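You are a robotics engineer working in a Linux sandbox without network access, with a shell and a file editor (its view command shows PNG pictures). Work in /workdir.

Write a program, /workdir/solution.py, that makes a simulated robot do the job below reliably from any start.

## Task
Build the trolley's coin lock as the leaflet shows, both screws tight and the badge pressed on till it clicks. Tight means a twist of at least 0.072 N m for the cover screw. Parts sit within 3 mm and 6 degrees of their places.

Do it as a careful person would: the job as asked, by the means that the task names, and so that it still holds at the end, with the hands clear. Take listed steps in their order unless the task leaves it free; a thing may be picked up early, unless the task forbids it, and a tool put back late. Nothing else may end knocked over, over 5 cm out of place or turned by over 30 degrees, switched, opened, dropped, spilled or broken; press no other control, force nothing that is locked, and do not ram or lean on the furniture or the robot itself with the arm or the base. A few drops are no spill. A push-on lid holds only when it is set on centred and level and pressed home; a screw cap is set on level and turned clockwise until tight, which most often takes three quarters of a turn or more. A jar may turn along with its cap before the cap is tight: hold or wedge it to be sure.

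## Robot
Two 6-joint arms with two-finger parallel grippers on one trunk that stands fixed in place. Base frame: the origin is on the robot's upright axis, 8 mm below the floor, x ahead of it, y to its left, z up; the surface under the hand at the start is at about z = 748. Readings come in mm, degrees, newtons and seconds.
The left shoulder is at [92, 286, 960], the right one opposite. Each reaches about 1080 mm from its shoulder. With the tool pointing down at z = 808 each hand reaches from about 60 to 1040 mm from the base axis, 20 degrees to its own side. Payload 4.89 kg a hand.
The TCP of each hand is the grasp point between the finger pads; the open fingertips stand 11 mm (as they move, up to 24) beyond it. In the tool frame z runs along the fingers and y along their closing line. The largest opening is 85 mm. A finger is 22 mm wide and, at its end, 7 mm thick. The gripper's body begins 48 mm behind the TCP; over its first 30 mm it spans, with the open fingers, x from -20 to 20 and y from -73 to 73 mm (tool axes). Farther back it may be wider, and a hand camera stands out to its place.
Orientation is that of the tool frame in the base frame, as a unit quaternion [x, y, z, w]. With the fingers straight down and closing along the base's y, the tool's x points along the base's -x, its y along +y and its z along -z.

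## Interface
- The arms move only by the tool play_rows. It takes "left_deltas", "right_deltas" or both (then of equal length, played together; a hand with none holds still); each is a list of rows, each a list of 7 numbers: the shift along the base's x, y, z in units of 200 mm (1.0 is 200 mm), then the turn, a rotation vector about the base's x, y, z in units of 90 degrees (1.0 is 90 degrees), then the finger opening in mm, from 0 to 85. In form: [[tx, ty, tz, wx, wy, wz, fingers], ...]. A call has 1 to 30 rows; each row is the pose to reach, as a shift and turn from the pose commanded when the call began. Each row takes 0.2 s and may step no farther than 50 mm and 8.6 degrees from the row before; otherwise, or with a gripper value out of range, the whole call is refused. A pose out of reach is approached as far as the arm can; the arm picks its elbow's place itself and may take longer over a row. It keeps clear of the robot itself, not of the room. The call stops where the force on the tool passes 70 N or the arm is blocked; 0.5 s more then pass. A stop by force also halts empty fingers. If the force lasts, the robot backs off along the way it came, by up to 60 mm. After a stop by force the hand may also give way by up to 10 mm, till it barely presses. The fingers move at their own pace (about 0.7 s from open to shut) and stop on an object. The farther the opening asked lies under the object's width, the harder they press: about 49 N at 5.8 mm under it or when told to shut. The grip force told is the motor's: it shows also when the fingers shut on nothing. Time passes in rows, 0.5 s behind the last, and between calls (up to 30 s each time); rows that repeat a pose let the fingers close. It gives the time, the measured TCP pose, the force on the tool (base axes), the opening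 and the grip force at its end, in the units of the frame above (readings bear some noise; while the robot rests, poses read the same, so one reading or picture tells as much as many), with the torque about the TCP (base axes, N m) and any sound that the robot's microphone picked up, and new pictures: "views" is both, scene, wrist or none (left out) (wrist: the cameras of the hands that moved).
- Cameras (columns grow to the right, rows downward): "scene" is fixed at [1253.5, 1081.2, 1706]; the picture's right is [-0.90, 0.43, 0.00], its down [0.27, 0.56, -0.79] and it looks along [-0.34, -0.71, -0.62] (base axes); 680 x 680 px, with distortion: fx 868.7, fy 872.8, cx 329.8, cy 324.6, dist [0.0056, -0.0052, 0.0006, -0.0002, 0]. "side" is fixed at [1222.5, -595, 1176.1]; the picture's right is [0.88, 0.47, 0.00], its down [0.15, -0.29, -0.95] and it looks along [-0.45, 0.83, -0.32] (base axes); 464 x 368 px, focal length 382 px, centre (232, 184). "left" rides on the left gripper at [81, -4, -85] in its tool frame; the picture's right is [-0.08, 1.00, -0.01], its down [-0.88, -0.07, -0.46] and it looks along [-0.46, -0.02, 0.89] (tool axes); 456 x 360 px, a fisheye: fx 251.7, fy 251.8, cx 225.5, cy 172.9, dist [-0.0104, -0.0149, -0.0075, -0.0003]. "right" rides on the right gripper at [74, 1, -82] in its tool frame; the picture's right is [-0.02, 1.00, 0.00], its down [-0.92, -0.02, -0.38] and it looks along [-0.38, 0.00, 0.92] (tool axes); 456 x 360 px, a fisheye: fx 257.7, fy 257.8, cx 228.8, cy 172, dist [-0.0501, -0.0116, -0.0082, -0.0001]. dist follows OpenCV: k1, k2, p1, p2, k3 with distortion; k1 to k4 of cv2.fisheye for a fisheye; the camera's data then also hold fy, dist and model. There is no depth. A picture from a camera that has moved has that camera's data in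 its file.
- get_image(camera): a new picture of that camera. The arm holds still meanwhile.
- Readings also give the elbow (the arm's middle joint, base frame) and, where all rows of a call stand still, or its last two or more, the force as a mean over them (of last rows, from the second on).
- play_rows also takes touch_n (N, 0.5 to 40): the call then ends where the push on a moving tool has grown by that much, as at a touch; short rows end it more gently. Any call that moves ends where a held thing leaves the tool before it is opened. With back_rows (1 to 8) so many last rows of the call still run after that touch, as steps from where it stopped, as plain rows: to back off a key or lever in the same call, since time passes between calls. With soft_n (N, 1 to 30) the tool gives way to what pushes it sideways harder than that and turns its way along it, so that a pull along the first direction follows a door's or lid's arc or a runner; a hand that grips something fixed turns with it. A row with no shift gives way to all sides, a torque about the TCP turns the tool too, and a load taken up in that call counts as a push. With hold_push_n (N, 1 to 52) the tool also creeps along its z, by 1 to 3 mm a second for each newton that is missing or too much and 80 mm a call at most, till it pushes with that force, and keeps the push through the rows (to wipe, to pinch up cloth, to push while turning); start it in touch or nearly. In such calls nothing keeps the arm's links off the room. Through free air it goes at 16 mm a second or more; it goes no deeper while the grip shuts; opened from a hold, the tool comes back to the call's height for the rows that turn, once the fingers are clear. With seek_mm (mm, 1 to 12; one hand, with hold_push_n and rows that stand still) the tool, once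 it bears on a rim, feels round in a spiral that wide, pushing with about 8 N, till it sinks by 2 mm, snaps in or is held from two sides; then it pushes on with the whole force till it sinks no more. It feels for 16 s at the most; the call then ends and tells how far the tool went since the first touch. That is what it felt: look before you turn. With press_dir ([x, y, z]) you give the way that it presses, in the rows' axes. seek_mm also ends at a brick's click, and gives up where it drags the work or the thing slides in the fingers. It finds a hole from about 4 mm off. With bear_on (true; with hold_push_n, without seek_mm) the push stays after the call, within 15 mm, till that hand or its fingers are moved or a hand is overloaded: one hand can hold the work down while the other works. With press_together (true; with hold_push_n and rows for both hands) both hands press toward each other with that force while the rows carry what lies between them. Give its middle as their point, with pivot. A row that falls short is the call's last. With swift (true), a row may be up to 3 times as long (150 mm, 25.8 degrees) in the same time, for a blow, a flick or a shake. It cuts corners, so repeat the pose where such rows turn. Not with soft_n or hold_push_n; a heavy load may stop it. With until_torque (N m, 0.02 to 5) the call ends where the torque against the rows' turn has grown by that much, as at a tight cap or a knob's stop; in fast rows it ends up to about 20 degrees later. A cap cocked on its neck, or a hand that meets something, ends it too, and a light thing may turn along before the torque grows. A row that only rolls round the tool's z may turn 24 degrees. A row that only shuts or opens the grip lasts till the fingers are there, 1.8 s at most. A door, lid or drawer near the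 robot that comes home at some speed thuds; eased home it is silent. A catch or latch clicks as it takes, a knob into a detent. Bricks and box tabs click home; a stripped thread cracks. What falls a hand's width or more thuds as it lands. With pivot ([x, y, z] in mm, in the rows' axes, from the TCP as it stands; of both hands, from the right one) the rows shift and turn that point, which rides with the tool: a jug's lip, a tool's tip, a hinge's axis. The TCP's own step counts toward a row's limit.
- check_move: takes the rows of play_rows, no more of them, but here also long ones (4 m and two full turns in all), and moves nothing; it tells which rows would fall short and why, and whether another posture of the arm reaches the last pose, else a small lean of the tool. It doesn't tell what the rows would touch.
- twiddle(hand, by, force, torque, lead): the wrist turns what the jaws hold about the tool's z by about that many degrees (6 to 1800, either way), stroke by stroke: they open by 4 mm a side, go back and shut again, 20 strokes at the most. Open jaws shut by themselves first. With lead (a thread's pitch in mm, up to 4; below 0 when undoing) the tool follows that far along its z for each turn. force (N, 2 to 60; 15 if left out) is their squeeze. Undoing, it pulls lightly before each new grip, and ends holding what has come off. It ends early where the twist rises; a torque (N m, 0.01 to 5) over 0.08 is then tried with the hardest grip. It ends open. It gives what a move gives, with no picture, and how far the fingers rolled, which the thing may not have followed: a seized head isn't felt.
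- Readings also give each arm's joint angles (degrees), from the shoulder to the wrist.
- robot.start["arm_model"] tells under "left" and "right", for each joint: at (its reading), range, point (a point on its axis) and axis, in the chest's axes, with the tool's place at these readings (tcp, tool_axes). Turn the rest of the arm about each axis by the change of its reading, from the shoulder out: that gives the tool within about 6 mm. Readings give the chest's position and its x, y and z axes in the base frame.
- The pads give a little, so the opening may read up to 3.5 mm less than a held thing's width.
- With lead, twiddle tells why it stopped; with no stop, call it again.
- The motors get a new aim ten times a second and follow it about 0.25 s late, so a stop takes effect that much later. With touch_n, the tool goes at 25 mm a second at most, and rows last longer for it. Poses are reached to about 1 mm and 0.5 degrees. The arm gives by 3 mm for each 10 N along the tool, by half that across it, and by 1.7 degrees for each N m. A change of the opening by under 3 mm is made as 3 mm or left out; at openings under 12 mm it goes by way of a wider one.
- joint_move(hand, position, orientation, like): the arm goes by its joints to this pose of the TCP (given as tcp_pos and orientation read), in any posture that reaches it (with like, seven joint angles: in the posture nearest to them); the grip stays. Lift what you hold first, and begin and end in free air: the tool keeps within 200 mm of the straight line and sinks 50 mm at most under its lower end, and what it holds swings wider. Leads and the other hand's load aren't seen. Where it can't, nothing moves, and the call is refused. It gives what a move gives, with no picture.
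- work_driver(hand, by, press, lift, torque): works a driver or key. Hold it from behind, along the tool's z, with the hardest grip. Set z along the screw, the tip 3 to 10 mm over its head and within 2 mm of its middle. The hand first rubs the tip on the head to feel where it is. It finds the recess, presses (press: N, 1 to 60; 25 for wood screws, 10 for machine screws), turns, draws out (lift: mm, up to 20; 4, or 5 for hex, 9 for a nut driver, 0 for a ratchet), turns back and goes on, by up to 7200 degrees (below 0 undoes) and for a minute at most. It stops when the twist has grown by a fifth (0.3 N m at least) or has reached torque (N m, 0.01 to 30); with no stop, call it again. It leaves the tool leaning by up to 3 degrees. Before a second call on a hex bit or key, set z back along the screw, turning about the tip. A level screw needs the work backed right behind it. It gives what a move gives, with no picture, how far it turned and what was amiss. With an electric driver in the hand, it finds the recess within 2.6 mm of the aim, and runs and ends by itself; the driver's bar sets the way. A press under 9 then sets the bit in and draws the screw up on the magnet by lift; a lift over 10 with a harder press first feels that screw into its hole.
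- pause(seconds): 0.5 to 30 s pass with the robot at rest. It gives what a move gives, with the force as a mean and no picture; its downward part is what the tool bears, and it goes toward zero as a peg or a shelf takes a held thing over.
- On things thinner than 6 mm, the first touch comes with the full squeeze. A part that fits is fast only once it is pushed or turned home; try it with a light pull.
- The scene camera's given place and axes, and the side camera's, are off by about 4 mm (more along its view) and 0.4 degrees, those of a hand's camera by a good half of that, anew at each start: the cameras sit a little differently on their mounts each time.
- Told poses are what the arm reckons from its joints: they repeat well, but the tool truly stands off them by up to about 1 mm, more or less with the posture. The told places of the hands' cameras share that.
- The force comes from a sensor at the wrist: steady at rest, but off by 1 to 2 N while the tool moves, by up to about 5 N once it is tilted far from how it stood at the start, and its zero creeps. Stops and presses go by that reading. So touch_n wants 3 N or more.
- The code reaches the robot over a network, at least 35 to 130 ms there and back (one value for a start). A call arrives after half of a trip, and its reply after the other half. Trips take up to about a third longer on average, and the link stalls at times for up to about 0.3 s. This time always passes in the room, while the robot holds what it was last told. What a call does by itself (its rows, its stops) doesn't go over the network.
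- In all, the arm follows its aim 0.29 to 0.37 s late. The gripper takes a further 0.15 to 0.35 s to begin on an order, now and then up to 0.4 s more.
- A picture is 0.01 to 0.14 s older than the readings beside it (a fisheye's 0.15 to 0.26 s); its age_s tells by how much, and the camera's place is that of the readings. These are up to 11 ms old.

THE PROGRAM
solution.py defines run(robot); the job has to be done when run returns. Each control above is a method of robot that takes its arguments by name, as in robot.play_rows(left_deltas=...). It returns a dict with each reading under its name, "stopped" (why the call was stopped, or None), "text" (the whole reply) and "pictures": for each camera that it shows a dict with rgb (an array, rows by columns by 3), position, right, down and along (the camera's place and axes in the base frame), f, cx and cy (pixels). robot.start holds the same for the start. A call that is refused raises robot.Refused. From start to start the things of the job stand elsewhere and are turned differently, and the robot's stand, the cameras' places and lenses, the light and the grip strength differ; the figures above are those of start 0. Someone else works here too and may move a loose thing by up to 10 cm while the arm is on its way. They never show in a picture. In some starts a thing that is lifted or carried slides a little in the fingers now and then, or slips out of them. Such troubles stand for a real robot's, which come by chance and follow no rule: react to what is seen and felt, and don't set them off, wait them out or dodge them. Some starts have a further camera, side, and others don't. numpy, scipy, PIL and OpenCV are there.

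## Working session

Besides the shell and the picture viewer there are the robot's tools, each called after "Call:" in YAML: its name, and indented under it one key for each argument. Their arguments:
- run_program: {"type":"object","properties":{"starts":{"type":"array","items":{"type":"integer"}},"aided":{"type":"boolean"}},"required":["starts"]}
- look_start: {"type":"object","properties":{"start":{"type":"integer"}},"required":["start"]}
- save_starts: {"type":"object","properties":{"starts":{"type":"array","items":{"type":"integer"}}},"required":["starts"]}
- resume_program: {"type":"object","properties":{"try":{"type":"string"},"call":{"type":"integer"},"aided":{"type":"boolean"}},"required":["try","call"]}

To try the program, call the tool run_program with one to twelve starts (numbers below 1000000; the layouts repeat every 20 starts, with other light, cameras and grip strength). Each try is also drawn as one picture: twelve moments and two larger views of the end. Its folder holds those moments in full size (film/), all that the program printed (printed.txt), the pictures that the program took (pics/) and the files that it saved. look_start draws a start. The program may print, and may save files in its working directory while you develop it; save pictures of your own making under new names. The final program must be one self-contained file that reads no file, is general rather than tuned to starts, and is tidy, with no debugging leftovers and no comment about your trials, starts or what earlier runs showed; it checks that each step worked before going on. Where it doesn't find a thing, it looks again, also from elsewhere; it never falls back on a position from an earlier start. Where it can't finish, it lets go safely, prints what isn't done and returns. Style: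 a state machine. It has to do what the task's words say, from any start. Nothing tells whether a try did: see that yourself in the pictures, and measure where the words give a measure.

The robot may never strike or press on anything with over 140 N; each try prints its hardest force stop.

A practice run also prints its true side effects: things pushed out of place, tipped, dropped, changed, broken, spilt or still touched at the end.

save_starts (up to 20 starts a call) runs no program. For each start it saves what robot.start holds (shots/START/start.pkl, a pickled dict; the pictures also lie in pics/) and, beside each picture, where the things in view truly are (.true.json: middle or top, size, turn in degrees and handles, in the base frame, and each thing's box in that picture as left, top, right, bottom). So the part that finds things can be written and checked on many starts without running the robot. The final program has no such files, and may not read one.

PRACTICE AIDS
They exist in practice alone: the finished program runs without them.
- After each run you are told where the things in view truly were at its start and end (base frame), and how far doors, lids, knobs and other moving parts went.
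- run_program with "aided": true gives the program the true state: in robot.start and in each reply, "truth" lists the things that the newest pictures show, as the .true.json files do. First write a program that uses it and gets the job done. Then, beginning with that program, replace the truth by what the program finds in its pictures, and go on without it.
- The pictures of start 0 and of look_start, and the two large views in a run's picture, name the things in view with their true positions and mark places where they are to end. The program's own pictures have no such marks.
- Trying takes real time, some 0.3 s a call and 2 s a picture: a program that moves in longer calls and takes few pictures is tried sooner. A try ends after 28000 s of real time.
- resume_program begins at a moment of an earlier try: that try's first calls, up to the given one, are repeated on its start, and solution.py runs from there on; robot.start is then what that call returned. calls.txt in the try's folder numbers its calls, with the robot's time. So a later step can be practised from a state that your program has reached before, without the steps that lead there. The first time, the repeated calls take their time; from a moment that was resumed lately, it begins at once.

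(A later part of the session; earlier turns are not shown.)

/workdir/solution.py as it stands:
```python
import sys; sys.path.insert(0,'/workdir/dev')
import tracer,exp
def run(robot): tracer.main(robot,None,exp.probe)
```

View /workdir/tmp/a.png

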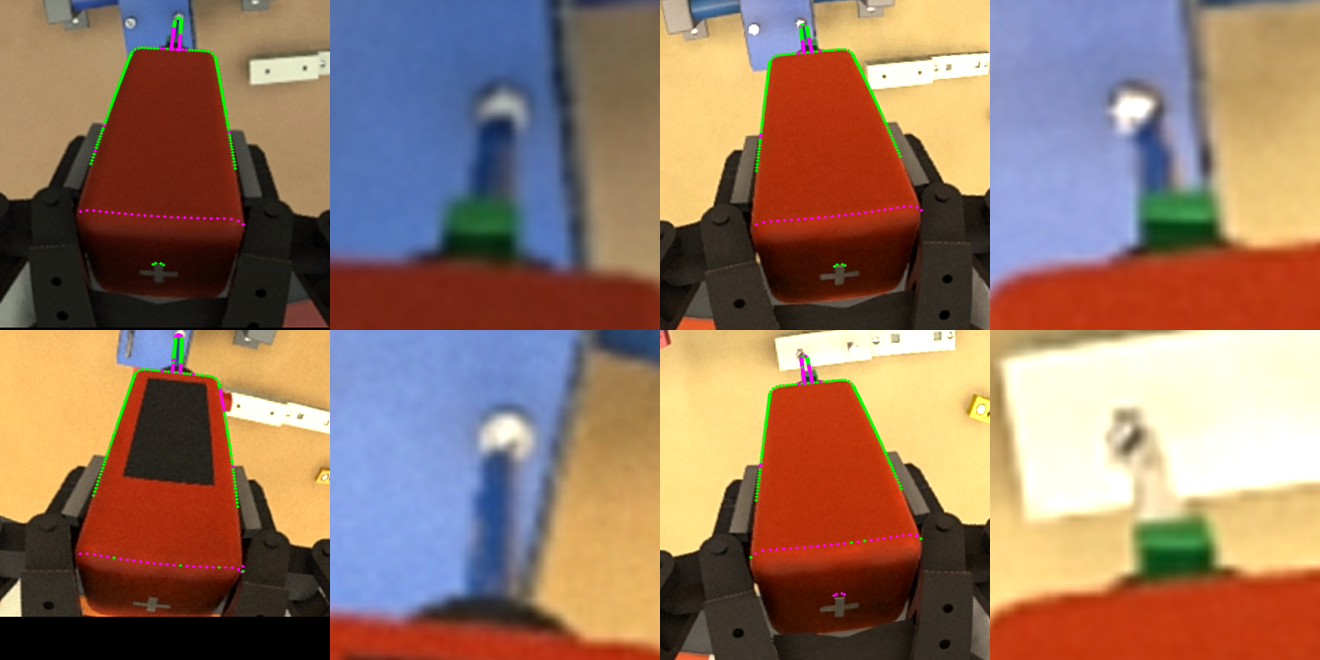

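```bash
cd /workdir && wc -l src/*.py dev/*.py && cat dev/lib.py dev/res.sh
```

```text
    82 src/a_geometry.py
   142 src/b_shapes.py
    64 src/c_kinematics.py
   165 src/d_view.py
   100 src/d_vsearch.py
    54 src/e_things.py
   119 src/f_room.py
   148 src/g_arm.py
    62 src/h_parts.py
   117 src/i_grasps.py
   143 src/j_bench.py
   115 src/k_hands.py
   217 src/m_job.py
    98 dev/ba.py
    25 dev/cache.py
    74 dev/camlib.py
    74 dev/collect.py
    23 dev/exp.py
     8 dev/lib.py
    54 dev/mv.py
    33 dev/phys.py
    14 dev/show.py
     2 dev/sub.py
   112 dev/tracer.py
    96 dev/world.py
  2141 total
import copy, functools, itertools, math, time, re, glob, numpy as np, cv2
from scipy.spatial.transform import Rotation
from scipy import ndimage, fft
from scipy.spatial import cKDTree
from scipy.sparse.csgraph import dijkstra
from dataclasses import dataclass, field, replace
for _f in sorted(glob.glob('/workdir/src/[a-y]_*.py')):
    exec(compile(open(_f).read(),_f,'exec'))
cat > /workdir/solution.py <<X
import sys; sys.path.insert(0,'/workdir/dev')
import tracer${3:+,exp}
def run(robot): tracer.main(robot${1:+,'/workdir/runs/$1/state$2.pkl'}${3:+,exp.$3})
X
```

```bash
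cd /workdir && cat src/a_geometry.py src/b_shapes.py src/c_kinematics.py
```

```text
# ---------------------------------------------------------------------------
# Poses: 4 x 4 matrices, in mm and degrees
# ---------------------------------------------------------------------------


def shift(x=0.0, y=0.0, z=0.0):
    pose = np.eye(4)
    pose[:3, 3] = x, y, z
    return pose


def turn(x=0.0, y=0.0, z=0.0):
    """The pose that turns by the rotation vector (x, y, z)."""
    pose = np.eye(4)
    pose[:3, :3] = cv2.Rodrigues(np.radians([float(x), float(y), float(z)]))[0]
    return pose


def level(x, y, z, yaw):
    return shift(x, y, z) @ turn(z=yaw)


def inverse(pose):
    result = np.eye(4)
    result[:3, :3] = pose[:3, :3].T
    result[:3, 3] = -pose[:3, 3] @ pose[:3, :3]
    return result


def carry(pose, points):
    """Points given in the pose's frame, in the frame that the pose is given in."""
    return np.asarray(points, float) @ pose[:3, :3].T + pose[:3, 3]


def rotation_of(pose):
    return Rotation.from_matrix(pose[:3, :3]).as_rotvec(degrees=True)


def yaw_of(pose):
    return math.degrees(math.atan2(pose[1, 0] - pose[0, 1], pose[0, 0] + pose[1, 1]))


def tilt_of(pose):
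    return math.degrees(math.acos(min(1.0, max(-1.0, pose[2, 2]))))


def upright(pose, point=(0, 0, 0)):
    """The pose set upright about a point of its own."""
    return level(*carry(pose, point), yaw_of(pose)) @ shift(*np.negative(point))


def wrap(angle, period=360.0):
    return (angle + period / 2) % period - period / 2


def norm(vectors):
    return np.linalg.norm(vectors, axis=-1)


def unit(vectors):
    vectors = np.asarray(vectors, float)
    return vectors / np.maximum(norm(vectors), 1e-12)[..., None]


DOWN = turn(y=180)


def tool_poses(stances):
    """The tool poses for rows of x, y, z, yaw and lean: pointing down, turned, then leant by a level rotation vector."""
    stances = np.asarray(stances, float).reshape(-1, 6)
    nothing = np.zeros(len(stances))
    leans, yaws = np.c_[stances[:, 4:], nothing], np.c_[nothing, nothing, stances[:, 3]]
    poses = np.tile(np.eye(4), (len(stances), 1, 1))
    poses[:, :3, :3] = (Rotation.from_rotvec(leans, degrees=True) * Rotation.from_rotvec(yaws, degrees=True)).as_matrix()
    poses[:, :3, 3] = stances[:, :3]
    return poses @ DOWN


def lean_of(tool):
    """The level rotation vector that leans a tool away from pointing down."""
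    axis = tool[:3, 2]
    return unit([axis[1], -axis[0]]) * math.degrees(math.atan2(math.hypot(*axis[:2]), -axis[2]))
# ---------------------------------------------------------------------------
# Shapes: upright prisms that are added or cut away, and their edges
# ---------------------------------------------------------------------------


def box(x0, x1, y0, y1):
    x0, x1, y0, y1 = min(x0, x1), max(x0, x1), min(y0, y1), max(y0, y1)
    return np.array([[x0, y0], [x1, y0], [x1, y1], [x0, y1]], float)


def oblong(x, y, length, width):
    return box(x - length / 2, x + length / 2, y - width / 2, y + width / 2)


def disc(x, y, diameter, corners=24):
    angles = np.arange(corners) * 2 * np.pi / corners
    return np.stack([np.cos(angles), np.sin(angles)], 1) * diameter / 2 + [x, y]


def solid(outline, low, high):
    return np.asarray(outline, float), low, high, True


def hollow(outline, low, high):
    return np.asarray(outline, float), low, high, False


def outline_edges(outline, z):
    ring = np.c_[outline, np.full(len(outline), z)]
    return np.stack([ring, np.roll(ring, -1, 0)], 1)


def side_normals(outline):
    sides = np.roll(outline, -1, 0) - outline
    return unit(np.c_[sides[:, 1], -sides[:, 0], np.zeros(len(sides))])


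def wireframe(prisms, marks):
    """All edges as pairs of ends, with the normals of the two faces that meet there."""
    ends, faces = [], []
    for outline, low, high, _ in prisms:
        sides = side_normals(outline)
        up = np.tile([0.0, 0.0, 1.0], (len(outline), 1))
        bottom, top = outline_edges(outline, low), outline_edges(outline, high)
        ends += [bottom, top, np.stack([bottom[:, 0], top[:, 0]], 1)]
        faces += [np.stack(pair, 1) for pair in ((sides, -up), (sides, up), (np.roll(sides, 1, 0), sides))]
    for outline, z in marks:
        ends.append(outline_edges(np.asarray(outline, float), z))
        faces.append(np.tile([0.0, 0.0, 1.0], (len(outline), 2, 1)))
    return np.concatenate(ends), np.concatenate(faces)


class Shape:
    """A rigid thing made of convex upright prisms; marks are outlines printed on a top face.

    tint is its colour on the colour wheel, with grey in the middle and pure red at (1, 0),
    and bevel the radius to which its edges are rounded.
    """

    def __init__(self, prisms, marks=(), tint=(0.03, 0.06), bevel=0.0, spacing=1.5, cell=0.25):
        self.prisms, self.tint, self.bevel, self.cell = prisms, np.array(tint, float), bevel, cell
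        self.corners = np.concatenate([outline_edges(o, z)[:, 0] for o, *zs, adds in prisms if adds for z in zs])
        self.low, self.high = self.corners.min(0), self.corners.max(0)
        self.middle, self.radius = (self.low + self.high) / 2, norm(self.high - self.low) / 2
        self._map_heights()
        self._sample_edges(*wireframe(prisms, marks), spacing)

    @staticmethod
    def _within(outline, points):
        normals = side_normals(outline)[:, :2]
        return (points[..., :2] @ normals.T <= (outline * normals).sum(1)).all(-1)

    def _map_heights(self):
        spans = [np.arange(self.low[i] - self.cell / 2, self.high[i] + self.cell, self.cell) for i in (0, 1)]
        grid = np.stack(np.meshgrid(*spans, indexing="ij"), -1)
        self.floor, self.roof = np.full(grid.shape[:2], 1e6), np.full(grid.shape[:2], -1e6)
        for outline, low, high, adds in self.prisms:
            here = self._within(outline, grid)
            if adds:
                self.floor[here] = np.minimum(self.floor[here], low)
                self.roof[here] = np.maximum(self.roof[here], high)
            else:
                from_above, from_below = here & (self.roof <= high), here & (self.floor >= low)
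                self.roof[from_above] = np.minimum(self.roof[from_above], low)
                self.floor[from_below] = np.maximum(self.floor[from_below], high)
        inner = np.dstack([grid, self.roof])[ndimage.distance_transform_edt(self.roof > self.floor) * self.cell > 2]
        self.tops = inner[np.linspace(0, len(inner) - 1, 60).astype(int)]

    def _holds_exactly(self, points):
        inside = np.zeros(points.shape[:-1], bool)
        for outline, low, high, adds in self.prisms:
            inside[self._within(outline, points) & (points[..., 2] > low) & (points[..., 2] < high)] = adds
        return inside

    def _sample_edges(self, ends, faces, spacing):
        """Keeps the stretches of the wireframe that are true creases, limbs of round faces, or print."""
        counts = np.maximum(1, np.round(norm(ends[:, 1] - ends[:, 0]) / spacing)).astype(int)
        edge = np.repeat(np.arange(len(ends)), counts)
        part = np.concatenate([(np.arange(n) + 0.5) / n for n in counts])[:, None]
        points = ends[edge, 0] * (1 - part) + ends[edge, 1] * part
        first, second = faces[edge, 0], faces[edge, 1]
        bend = (first * second).sum(1)
        printed, smooth = bend > 0.9999, (bend > 0.8) & (bend <= 0.9999)
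        probes = np.stack([unit(a * first + b * second) for a in (1, -1) for b in (1, -1)], 1)
        filled = self._holds_exactly(points[:, None] + 0.05 * probes)
        keep = printed | np.where(smooth, filled[:, 0] != filled[:, 3], filled.sum(1) % 2 == 1)
        outward = np.where(printed[:, None], first, unit((probes * ~filled[..., None]).sum(1)))
        self.edge, self.part, self.points = edge[keep], part[keep], points[keep]
        self.rounded = ((filled.sum(1) == 1) & (bend < 0.5))[keep]
        self.tangents = unit(ends[:, 1] - ends[:, 0])[self.edge]
        self.faces, self.smooth, self.printed, self.outward = faces[self.edge], smooth[keep], printed[keep], outward[keep]

    def holds(self, points):
        """Which points, given in the shape's own frame, lie in its material."""
        cells = np.floor((points[..., :2] - self.low[:2]) / self.cell).astype(int) + 1
        i, j = (np.clip(cells[..., k], 0, self.roof.shape[k] - 1) for k in (0, 1))
        return (points[..., 2] > self.floor[i, j]) & (points[..., 2] < self.roof[i, j])

    def hides(self, points, eye):
        """Which points the shape hides from an eye; all in the shape's own frame."""
        rays = unit(eye - points) + 1e-9
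        near, far = (self.low - points) / rays, (self.high - points) / rays
        enter = np.maximum(np.minimum(near, far).max(1), 0)
        leave = np.minimum(np.maximum(near, far).min(1), norm(eye - points))
        hidden = leave > enter
        steps = enter[hidden, None] + (leave - enter)[hidden, None] * np.linspace(0.02, 0.99, 32) ** 1.5
        hidden[hidden] = self.holds(points[hidden, None] + steps[..., None] * rays[hidden, None]).any(1)
        return hidden

    def seen_from(self, eye):
        """The indices of the edge points that show from an eye in the shape's own frame."""
        facing = np.einsum("nki,ni->nk", self.faces, eye - self.points)
        shown = np.flatnonzero(~self.smooth | (facing[:, 0] * facing[:, 1] < 0))
        return shown[~self.hides(self.points[shown] + 1.2 * self.cell * self.outward[shown], eye)]

    def as_seen(self, index, eye):
        """Where these edge points show from an eye, once the edges are rounded."""
        points, outward = self.points[index], self.outward[index]
        limb = unit(np.cross(self.tangents[index], eye - points))
        lean = (limb * outward).sum(1, keepdims=True)
        normals = np.where(np.abs(lean) > math.sqrt(0.5), np.sign(lean) * limb, outward)
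        return points + self.bevel * self.rounded[index, None] * (normals - math.sqrt(2) * outward)
# ---------------------------------------------------------------------------
# An arm's kinematics and the room that it takes up
# ---------------------------------------------------------------------------


class Linkage:
    """Closed-form kinematics of one arm with its elbow up, from the robot's own arm model."""

    JOINTS = [0, 1, 3, 4, 5, 6]

    def __init__(self, model, chest):
        points, axes = np.array(model["point"]), np.array(model["axis"])
        across = axes[1]
        self.base = points[0] + chest
        self.offsets = (points[[1, 3, 6]] - points[0]) @ across
        flat = points - np.outer(points @ across, across)
        self.upper, self.fore = norm(flat[3] - flat[1]), norm(flat[4] - flat[3])
        out = (points[6] - points[5]) @ axes[5]
        self.wrist = abs(out)
        self.hand = norm(np.array(model["tcp"]) - points[5] - out * axes[5])
        self.signs = np.sign([axes[0, 2], axes[6] @ np.array(model["tool_axes"])[2]])
        self.limits = np.array(model["range"])[self.JOINTS]

    def solve(self, tools):
        """For N tool poses: the reach to spare (mm), the joint angles, and balls that cover the links."""
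        tools = np.asarray(tools).reshape(-1, 4, 4)
        along = tools[:, :3, 2]
        hub = tools[:, :3, 3] - self.hand * along - self.base
        radius = np.maximum(norm(hub[:, :2]), abs(self.offsets[2]) + 1)
        heading = np.arctan2(hub[:, 1], hub[:, 0]) - np.arcsin(self.offsets[2] / radius)
        out = np.stack([np.cos(heading), np.sin(heading), 0 * heading], 1)
        across = np.stack([-np.sin(heading), np.cos(heading), 0 * heading], 1)
        link = unit(np.cross(along, across))
        wrist = hub - self.wrist * link
        far, high = (wrist * out).sum(1), wrist[:, 2]
        span = np.hypot(far, high)
        bend = np.arccos(np.clip((span**2 - self.upper**2 - self.fore**2) / (2 * self.upper * self.fore), -1, 1))
        lift = np.arctan2(far, high) - np.arctan2(self.fore * np.sin(bend), self.upper + self.fore * np.cos(bend))
        pitch = np.arctan2(link[:, 2], (link * out).sum(1))
        swing = np.arccos(np.clip((along * across).sum(1) * np.sign(self.offsets[2]), -1, 1))
        roll = np.arctan2((link * tools[:, :3, 1]).sum(1), -(link * tools[:, :3, 0]).sum(1))
        joints = np.degrees(
            np.stack([heading * self.signs[0], lift, bend, lift + bend + pitch, swing, roll * self.signs[1]], 1))
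        to_limit = np.minimum(joints - self.limits[:, 0], self.limits[:, 1] - joints).min(1)
        spare = np.minimum(self.upper + self.fore - span, 4 * to_limit)

        elbow = self.upper * (out * np.sin(lift)[:, None] + np.outer(np.cos(lift), [0, 0, 1]))
        first, second, third = (offset * across for offset in self.offsets)
        side = np.sign(self.offsets[2]) * across
        tip = elbow + (wrist - third - elbow) * (1 + 13 / self.fore)
        bars = [(first + 24 * side + 0.5 * elbow, first + 24 * side + elbow, 6, 64),
                (first - 24 * side + 0.5 * elbow, first - 24 * side + elbow, 6, 64),
                (elbow + 0.5 * first, elbow + second, 3, 58), (elbow + second, tip + second, 16, 59),
                (wrist - third + second, wrist, 5, 48), (wrist - 4 * link, hub, 5, 58),
                (hub + 25 * along, hub + 120 * along, 5, 46)]
        centres = np.concatenate([np.linspace(a, b, n, axis=1) for a, b, n, _ in bars], 1) + self.base
        radii = np.concatenate([[r] * n for _, _, n, r in bars])
        return spare, joints, centres, radii

    def stance(self, tool):
        """A tool pose as a row for tool_poses, with the yaw counted the way that the wrist turns to it."""
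        lean, joints = lean_of(tool), self.solve(tool)[1][0]
        rough = joints[0] * self.signs[0] - joints[5] * self.signs[1]
        return np.r_[tool[:3, 3], rough + wrap(yaw_of(turn(*-lean) @ tool @ DOWN) - rough), lean]
```

```bash
cd /workdir && cat src/d_view.py src/d_vsearch.py src/e_things.py
```

```text
# ---------------------------------------------------------------------------
# Pictures, and fitting a shape's edges to them
# ---------------------------------------------------------------------------


class View:
    """One picture with its camera. blinds are the crates that may stand before the lens."""

    def __init__(self, picture, correction=np.eye(4), blinds=()):
        self.rgb = np.asarray(picture["rgb"], np.uint8)
        self.told = shift(*picture["position"])
        left, _, right = np.linalg.svd(np.array([picture[axis] for axis in ("right", "down", "along")], float).T)
        self.told[:3, :3] = left @ right
        self.pose = self.told @ correction
        self.focal = np.array([picture["f"], picture.get("fy", picture["f"])], float)
        self.centre = np.array([picture["cx"], picture["cy"]], float)
        self.fisheye = picture.get("model") == "fisheye"
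        self.dist = np.r_[picture.get("dist", []), np.zeros(5)][:5]
        self.blinds = list(blinds)
        smooth = cv2.GaussianBlur(self.rgb.astype(np.float32), (0, 0), 0.5)
        self.slopes = [cv2.Scharr(smooth, -1, *order) / 32 for order in ((1, 0), (0, 1))]

    @property
    def eye(self):
        return self.pose[:3, 3]

    def within(self, frame):
        """The same picture, with its camera given in another frame."""
        other = copy.copy(self)
        other.pose, other.blinds = inverse(frame) @ self.pose, [(into @ frame, half) for into, half in self.blinds]
        return other

    def project(self, points, pose=None):
        local = carry(inverse(self.pose if pose is None else pose), points)
        k = self.dist
        if self.fisheye:
            radius = np.maximum(np.hypot(local[..., 0], local[..., 1]), 1e-9)
            angle = np.minimum(np.arctan2(radius, local[..., 2]), 1.3)
            square = angle * angle
            bent = angle * (1 + square * (k[0] + square * (k[1] + square * (k[2] + square * k[3]))))
            return local[..., :2] * (bent / radius)[..., None] * self.focal + self.centre
        depth = np.maximum(local[..., 2], 1e-6)
        x, y = np.clip(local[..., 0] / depth, -1.2, 1.2), np.clip(local[..., 1] / depth, -1.2, 1.2)
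        square = x * x + y * y
        gain = 1 + square * (k[0] + square * (k[1] + square * k[4]))
        bent = [x * gain + 2 * k[2] * x * y + k[3] * (square + 2 * x * x),
                y * gain + 2 * k[3] * x * y + k[2] * (square + 2 * y * y)]
        return np.stack(bent, -1) * self.focal + self.centre

    def covers(self, pixels, margin=3):
        """Which pixels lie in the picture and, for a fisheye, in its lit circle."""
        size = np.array(self.rgb.shape[1::-1])
        inside = ((pixels > margin) & (pixels < size - 1 - margin)).all(-1)
        return inside & (norm(pixels - self.centre) < 0.51 * size[0] - margin) if self.fisheye else inside

    def sees(self, points, blinds=()):
        """Which points lie in the picture with nothing known in front of them."""
        seen = self.covers(self.project(points))
        for into, half in [*self.blinds, *blinds]:
            eye = carry(into, self.eye)
            rays = carry(into, points[seen]) - eye + 1e-9
            near, far = (-half - eye) / rays, (half - eye) / rays
            enter, leave = np.minimum(near, far).max(-1), np.maximum(near, far).min(-1)
            seen[seen] = np.maximum(enter, 0) >= np.minimum(leave, 1)
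        return seen

    def colours(self, points):
        return sample(self.rgb, self.project(points)).astype(np.float32)


def sample(image, pixels, way=cv2.INTER_LINEAR):
    flat = np.asarray(pixels, np.float32).reshape(-1, 2)
    rows = np.concatenate([flat, np.zeros((512 - len(flat) % 512, 2), np.float32)]).reshape(-1, 512, 2)
    values = cv2.remap(image, rows, None, way, borderMode=cv2.BORDER_REPLICATE)
    return values.reshape(-1, *image.shape[2:])[:len(flat)].reshape(*np.shape(pixels)[:-1], *image.shape[2:])


class EdgeMatch:
    """Where a picture shows an edge next to each visible edge point of a shape."""

    def __init__(self, view, shape, pose, reach, blinds=()):
        eye = carry(inverse(pose), view.eye)
        index = shape.seen_from(eye)
        self.index = index[view.sees(carry(pose, shape.points[index]), blinds)]
        self.view, self.points = view, shape.as_seen(self.index, eye)
        pixels = view.project(carry(pose, self.points))
        along = view.project(carry(pose, self.points + 0.1 * shape.tangents[self.index])) - pixels
        scale = view.focal[0] / norm(carry(pose, shape.middle) - view.eye)
        length = np.minimum(norm(along) / (0.1 * scale), 1.0)
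        along = unit(along)
        self.normals = np.stack([-along[:, 1], along[:, 0]], 1)

        steps = np.arange(-reach - 0.5, reach + 0.6, 0.5)
        line = pixels[:, None] + steps[:, None] * self.normals[:, None]
        patch = line[None] + np.array([-1.0, 0.0, 1.0])[:, None, None, None] * along[:, None]
        dx, dy = (sample(slope, patch, cv2.INTER_CUBIC).mean(0) for slope in view.slopes)
        across = norm(dx * self.normals[:, None, :1] + dy * self.normals[:, None, 1:])
        lengthwise = norm(dx * along[:, None, :1] + dy * along[:, None, 1:])
        inner = across[:, 1:-1]
        peaks = (inner >= across[:, :-2]) & (inner > across[:, 2:]) & (inner > 1.5 * lengthwise[:, 1:-1])
        appeal = peaks * inner / (inner + 12) * np.exp(-0.5 * (steps[1:-1] / (0.8 * reach)) ** 2)
        rows, best = np.arange(len(pixels)), appeal.argmax(1)
        before, top, after = (across[rows, best + k] for k in range(3))
        offset = steps[best + 1] + 0.25 * (before - after) / np.minimum(before - 2 * top + after, -1e-6)
        self.found = pixels + np.clip(offset, -reach - 1, reach + 1)[:, None] * self.normals
        self.strength = peaks[rows, best] * top**4 / (top**4 + 4.0**4)
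        self.share = length * np.where(self._crowded(pixels, along), 0.25, 1.0)

    def _crowded(self, pixels, along):
        """Points whose edge blurs into a neighbouring parallel one."""
        crowded = np.zeros(len(pixels), bool)
        a, b = cKDTree(pixels).query_pairs(3.2, output_type="ndarray").T
        apart = np.abs(((pixels[a] - pixels[b]) * self.normals[a]).sum(1))
        close = (np.abs((along[a] * along[b]).sum(1)) > 0.98) & (apart > 0.5) & (apart < 2.6)
        crowded[a[close]] = crowded[b[close]] = True
        return crowded

    def errors(self, pose, camera=None):
        return ((self.view.project(carry(pose, self.points), camera) - self.found) * self.normals).sum(1)


def settle(errors_at, values, spread, weights, scale):
    """Robust least squares on pixel errors, with the values held near zero by their spread."""
    errors = errors_at(values)
    slopes = np.stack([(errors_at(values + step) - errors) / 0.01 for step in 0.01 * np.eye(len(values))], 1)
    stiffness, change = 1 / np.square(spread), np.zeros(len(values))
    for _ in range(5):
        trust = weights / (1 + ((errors + slopes @ change) / scale) ** 2) ** 2
        change = -np.linalg.solve((slopes.T * trust) @ slopes + np.diag(stiffness),
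                                  slopes.T @ (trust * errors) + stiffness * values)
    return values + change


def nudged(pose, values, centre=(0, 0, 0)):
    """The pose shifted along, and turned about, the base's axes through a point of its own."""
    about = shift(*carry(pose, centre))
    return shift(*values[:3]) @ about @ turn(*values[3:6]) @ inverse(about) @ pose


def support_of(matches, errors):
    """The share of the expected edges that the pictures show where they should be."""
    share = np.concatenate([match.share for match in matches])
    strength = np.concatenate([match.strength for match in matches])
    return float((share * strength * np.exp(-0.5 * (errors / 0.8) ** 2)).sum() / (share.sum() + 2))


def fit(shape, guess, views, spread, reaches=(4, 3, 2, 1.5), blinds=()):
    """Moves a guessed pose onto the edges in the views. Returns the pose and its support (0 to 1)."""
    values = np.zeros(6)

    def errors_at(trial):
        pose = nudged(guess, trial, shape.middle)
        return np.concatenate([match.errors(pose) for match in matches])

    for reach in reaches:
        matches = [EdgeMatch(view, shape, nudged(guess, values, shape.middle), reach, blinds) for view in views]
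        weights = np.concatenate([match.share * match.strength for match in matches])
        values = settle(errors_at, values, np.asarray(spread, float), weights, 0.7 * reach)
    return nudged(guess, values, shape.middle), support_of(matches, errors_at(values))


def best_fit(shape, guesses, views, spread, blinds=()):
    """Fits from the most promising of several guesses."""
    rough = max((fit(shape, guess, views, spread, (5, 3), blinds) for guess in guesses), key=lambda result: result[1])
    return fit(shape, rough[0], views, spread, blinds=blinds)
# ---------------------------------------------------------------------------
# Searching pictures for a shape
# ---------------------------------------------------------------------------

ON_TABLE = (3, 3, 0.01, 0.01, 0.01, 5)
CUBE_RIM = np.concatenate([np.linspace(a, b, 10) for a, b in outline_edges(box(-1, 1, -1, 1), 1)])
CUBE_FACES = np.array([np.roll(CUBE_RIM * side, axis, 1) for axis in range(3) for side in (1, -1)])


def open_pixels(view, crates):
    """Which pixels of a view show neither its own gripper nor one of the crates."""
    mask = view.covers(np.indices(view.rgb.shape[1::-1]).T).astype(np.uint8, order="C")
    for into, half in [*view.blinds, *crates]:
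        for face in view.project(carry(inverse(into), CUBE_FACES * half)):
            cv2.fillPoly(mask, [np.round(face).astype(np.int32)], 0)
    return cv2.erode(mask, np.ones((3, 3)))


def nearest_views(views, points, crates=(), count=3):
    """The views that show most of the points, from closest by."""
    merits = [view.sees(points, crates).mean() ** 2 / norm(view.eye - points.mean(0)) for view in views]
    return [views[i] for i in np.argsort(merits)[::-1][:count] if merits[i] > 0.55 * max(merits)]


def tones(colours):
    """Colours as their tint, a point on the colour wheel, and the logarithm of their brightness."""
    brightness = colours.max(-1, keepdims=True) + 5.0
    return np.concatenate([colours @ [[1, 0], [-0.5, 0.866], [-0.5, -0.866]] / brightness, np.log(brightness)], -1)


def likeness(shape, pose, views, crates=()):
    """How well the colour at a pose goes with the shape's own, also where a gleam pales it, from 0 to 1."""
    points = carry(pose, shape.tops)
    colours = np.concatenate([view.colours(points[view.sees(points, crates)]) for view in views] + [np.zeros((0, 3))])
    if not len(colours):
        return 0.0
    miss = norm(tones(np.median(colours, 0))[:2] - np.outer(np.linspace(0.7, 1.1, 9), shape.tint)).min()
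    return 1 / (1 + (miss / 0.23) ** 6)


class Sweep:
    """The level edges that some views show over a patch of the table, leaving out what the crates cover."""

    def __init__(self, views, middle, half, cell, crates=()):
        self.views, self.cell, self.crates, self.spectra = views, cell, crates, {}
        counts = [fft.next_fast_len(int(2 * h / cell)) for h in np.broadcast_to(half, 2)]
        self.grid = (np.moveaxis(np.indices(counts), 0, -1) - np.divide(counts, 2)) * cell + middle[:2]
        self.tensors = []
        for view in views:
            dx, dy = view.slopes
            tensor = np.stack([dx * dx, dx * dy, dy * dy], -1).sum(2)
            tensor /= tensor[..., :1] + tensor[..., 2:] + 50
            self.tensors.append(np.dstack([tensor, np.ones_like(dx[..., 0])]) * open_pixels(view, crates)[..., None])

    def spectrum(self, z):
        """The Fourier transform of the edges at a height, each given by twice the angle of its normal."""
        if z not in self.spectra:
            edges, weights = 0, 0.05
            for view, tensor in zip(self.views, self.tensors):
                pixels = view.project(np.insert(self.grid, 2, z, -1)).astype(np.float32)
                (xu, yu), (xv, yv) = (np.moveaxis(slope, -1, 0) for slope in np.gradient(pixels, axis=(0, 1)))
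                xx, xy, yy, shown = np.moveaxis(cv2.remap(tensor, pixels, None, cv2.INTER_LINEAR), -1, 0)
                x, y, weight = xu + 1j * xv, yu + 1j * yv, np.abs(xu * yv - xv * yu)
                doubled = xx * x * x + 2 * xy * x * y + yy * y * y
                edges, weights = edges + doubled * (weight * (xx + yy) / (np.abs(doubled) + 1e-6)), weights + weight * shown
            self.spectra[z] = fft.fft2(edges / weights)
        return self.spectra[z]

    def guesses(self, shape, rest, yaws, count):
        """Scored poses at which the shape's upper edges show; rest gives its height and the face that it lies on."""
        eyes = carry(inverse(rest), np.c_[disc(0, 0, 3000, 5), np.full(5, 5000)])
        index = functools.reduce(np.intersect1d, [shape.seen_from(eye) for eye in eyes])
        index = index[np.abs(shape.tangents[index] @ rest[2, :3]) < 0.3]
        rest = shift(*-carry(rest, shape.middle)[:2]) @ rest
        points, tangents = carry(rest, shape.points[index]), shape.tangents[index] @ rest[:2, :3].T @ [1, 1j]
        heights = np.round(points[:, 2] / (2 * self.cell)) * 2 * self.cell
        best, best_yaw = np.zeros((2, *self.grid.shape[:2]))
        for yaw in np.arange(*yaws, min(12, 150 * self.cell / shape.radius)):
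            cells, product = np.round(carry(turn(z=yaw), points)[:, :2] / self.cell).astype(int), 0
            for z in np.unique(heights):
                stamp = np.zeros(best.shape, np.complex64)
                np.add.at(stamp, tuple(cells[heights == z].T), -(tangents[heights == z] * 1j ** (yaw / 90)) ** 2)
                product = product + self.spectrum(z) * fft.fft2(stamp).conj()
            scores = fft.ifft2(product).real / len(points)
            best, best_yaw = np.maximum(best, scores), np.where(scores > best, yaw, best_yaw)
        peaks = sorted(zip(*np.nonzero((best == ndimage.maximum_filter(best, 7)) & (best > 0.1))), key=lambda at: -best[at])
        return [(level(*self.grid[at], 0, best_yaw[at]) @ rest, best[at]) for at in peaks[:count]]

    def find(self, shape, rest, yaws=(0, 360), spread=ON_TABLE, count=4):
        """Fitted poses of the shape with their merits (0 to 1), the best first."""
        hopes, found = [], []
        for pose, score in self.guesses(shape, rest, yaws, 10 * count):
            views = nearest_views(self.views, carry(pose, shape.tops), self.crates)
            hopes.append((score * likeness(shape, pose, views, self.crates), pose, views))
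        for hope, pose, views in sorted(hopes, key=lambda entry: -entry[0])[:count]:
            if hope > 0.05:
                turned = [nudged(pose, (0, 0, 0, 0, 0, yaw), shape.middle) for yaw in np.arange(0, yaws[1] - yaws[0], 90)]
                pose, support = best_fit(shape, turned, views, spread, self.crates)
                found.append((pose, support * likeness(shape, pose, views, self.crates)))
        return sorted(found, key=lambda entry: -entry[1])
# ---------------------------------------------------------------------------
# The things of the job. A part's frame is the one it has in the lock:
# x toward the drawer, z up, with the origin on its underside.
# ---------------------------------------------------------------------------

SIDES = (1, -1)
FLOOR_HEIGHT = 60.0
POCKET_DEPTH = 5.0


def rounded_square(half, radius):
    angles = np.radians([90 * k + a for k in range(4) for a in np.linspace(1, 89, 5)])
    ring = np.stack([np.cos(angles), np.sin(angles)], 1)
    return np.sign(ring) * (half - radius) + radius * ring


HOUSING = Shape(
    [solid(oblong(0, 0, 124.8, 66.8), -12.8, 0)]
    + [solid(box(x0, x1, side * y, side * 33.4), 0, 3.5)
       for side in SIDES for x0, x1, y in ((-62.4, 62.4, 29.4), (-62.4, -58.4, 7), (58.4, 62.4, 17))]
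    + [solid(disc(-2, side * 12.5, 4), 0, 14) for side in SIDES]
    + [hollow(oblong(17, side * 20, 5.1, 5.1), -9, 0) for side in SIDES]
    + [hollow(oblong(*pocket), -POCKET_DEPTH, 0) for pocket in (
        (-44, 0, 12.8, 16.8), (-12, 0, 36.8, 10.8), (33, 0, 36.8, 18.8), (-24, 21.2, 8.6, 8.6), (-24, -21.2, 8.6, 8.6))])
ANCHOR = Shape([solid(oblong(0, 0, 12, 16), 0, 15), solid(box(-19.7, -5, -3.75, 3.75), 6.5, 10),
                solid(disc(-24, 0, 12.7), 7.4, 9.4), hollow(disc(-24, 0, 8), 7.4, 9.4)],
               tint=(-0.14, 0.31), bevel=0.7, spacing=1)
SLIDE = Shape([solid(oblong(0, 0, 36, 10), 0, 15)], [(oblong(x, 0, 2, 7.7), 15) for x in (-8, 8)], bevel=1.2, spacing=1)
BUFFER = Shape([solid(disc(0, 0, 8), 0, 16)], tint=(0.42, 0.19), bevel=1.5, spacing=1)
PAWL = Shape([solid(disc(0, 0, 12), 0, 10.4), solid([[0, -3.7], [0, 3.7], [-27, 3], [-30, 0], [-27, -3]], 0, 10.4),
              hollow(disc(0, 0, 4.6), 0, 10.4)], tint=(0.36, 0.39), bevel=0.3, spacing=1)
PLATE = Shape([solid(box(-30, -5.7, -15.4, 15.4), 0, 1.4), solid(oblong(0, 0, 11.4, 35.4), 0, 1.4),
               solid(box(-26, -2, -1, 1), 1.4, 9.5)] + [hollow(disc(0, side * 12.5, 5.6), 0, 1.4) for side in SIDES],
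              spacing=1)
DRAWER = Shape([solid(oblong(0, 0, 36, 18), 0, 5), solid(box(-20.6, 40, -13.9, 13.9), 5, 14.6),
                hollow(disc(25, 0, 24.5, 36), 12.5, 14.6)], tint=(0.59, 0.04))
COVER = Shape([solid(oblong(0, 0, 116, 58), 0, 24), solid(oblong(-26, 0, 31.2, 41.3), 24, 27),
               hollow(oblong(-26, 0, 24.7, 34.6), 24, 27), hollow(box(50, 58, -15.7, 15.7), 0, 10.4)]
              + [hollow(disc(17, side * 20, 5.9), 0, 24) for side in SIDES], tint=(-0.33, -0.29))
SCREW = Shape([solid(disc(0, 0, 4.5), 0, 30), solid(disc(0, 0, 9), 30, 33)], bevel=1, spacing=1)
ARROW = np.array([[-8, -1.4], [0.4, -1.4], [0.4, -4.7], [8.6, 0], [0.4, 4.7], [0.4, 1.4], [-8, 1.4]]) + [0, 8.3]
BADGE = Shape([solid(oblong(0, 0, 24, 34), 0, 11)], [(disc(0, -5.8, 15.4), 11), (disc(0, -5.8, 11.5), 11), (ARROW, 11)],
              tint=(0.35, 0.42), bevel=0.7, spacing=1)
STRIP = Shape([solid(box(-15, 15, -20, 63), 0, 17), solid(box(-15, 15, 63, 155), 0, 7.8)]
              + [hollow(oblong(0, y, size, size), 3, 17) for y, size in ((0, 5.5), (45, 5.5), (90, 9.4), (135, 9.4))])
CROSS = np.concatenate([np.array([[5.2, -1.3], [5.2, 1.3], [1.3, 1.3]]) @ turn(z=-90 * k)[:2, :2] for k in range(4)])
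DRIVER = Shape([solid(rounded_square(20.4, 5), 116, 217.5), solid(disc(0, 0, 5), 0, 116)], [(CROSS, 220.7)],
               tint=(0.68, 0.03))
PAD = Shape([solid(np.r_[rounded_square(10.85, 4)[:10] - [0, 10.85], [[-10.85, -37], [10.85, -37]]], -3.25, 3.25)])
LEAFLET_SLOPE = turn(y=60)


def leaflet_shape(width):
    return Shape([solid(box(-0.707 * width, 0, -width / 2, width / 2), -1, 0)], spacing=6, cell=2)
```

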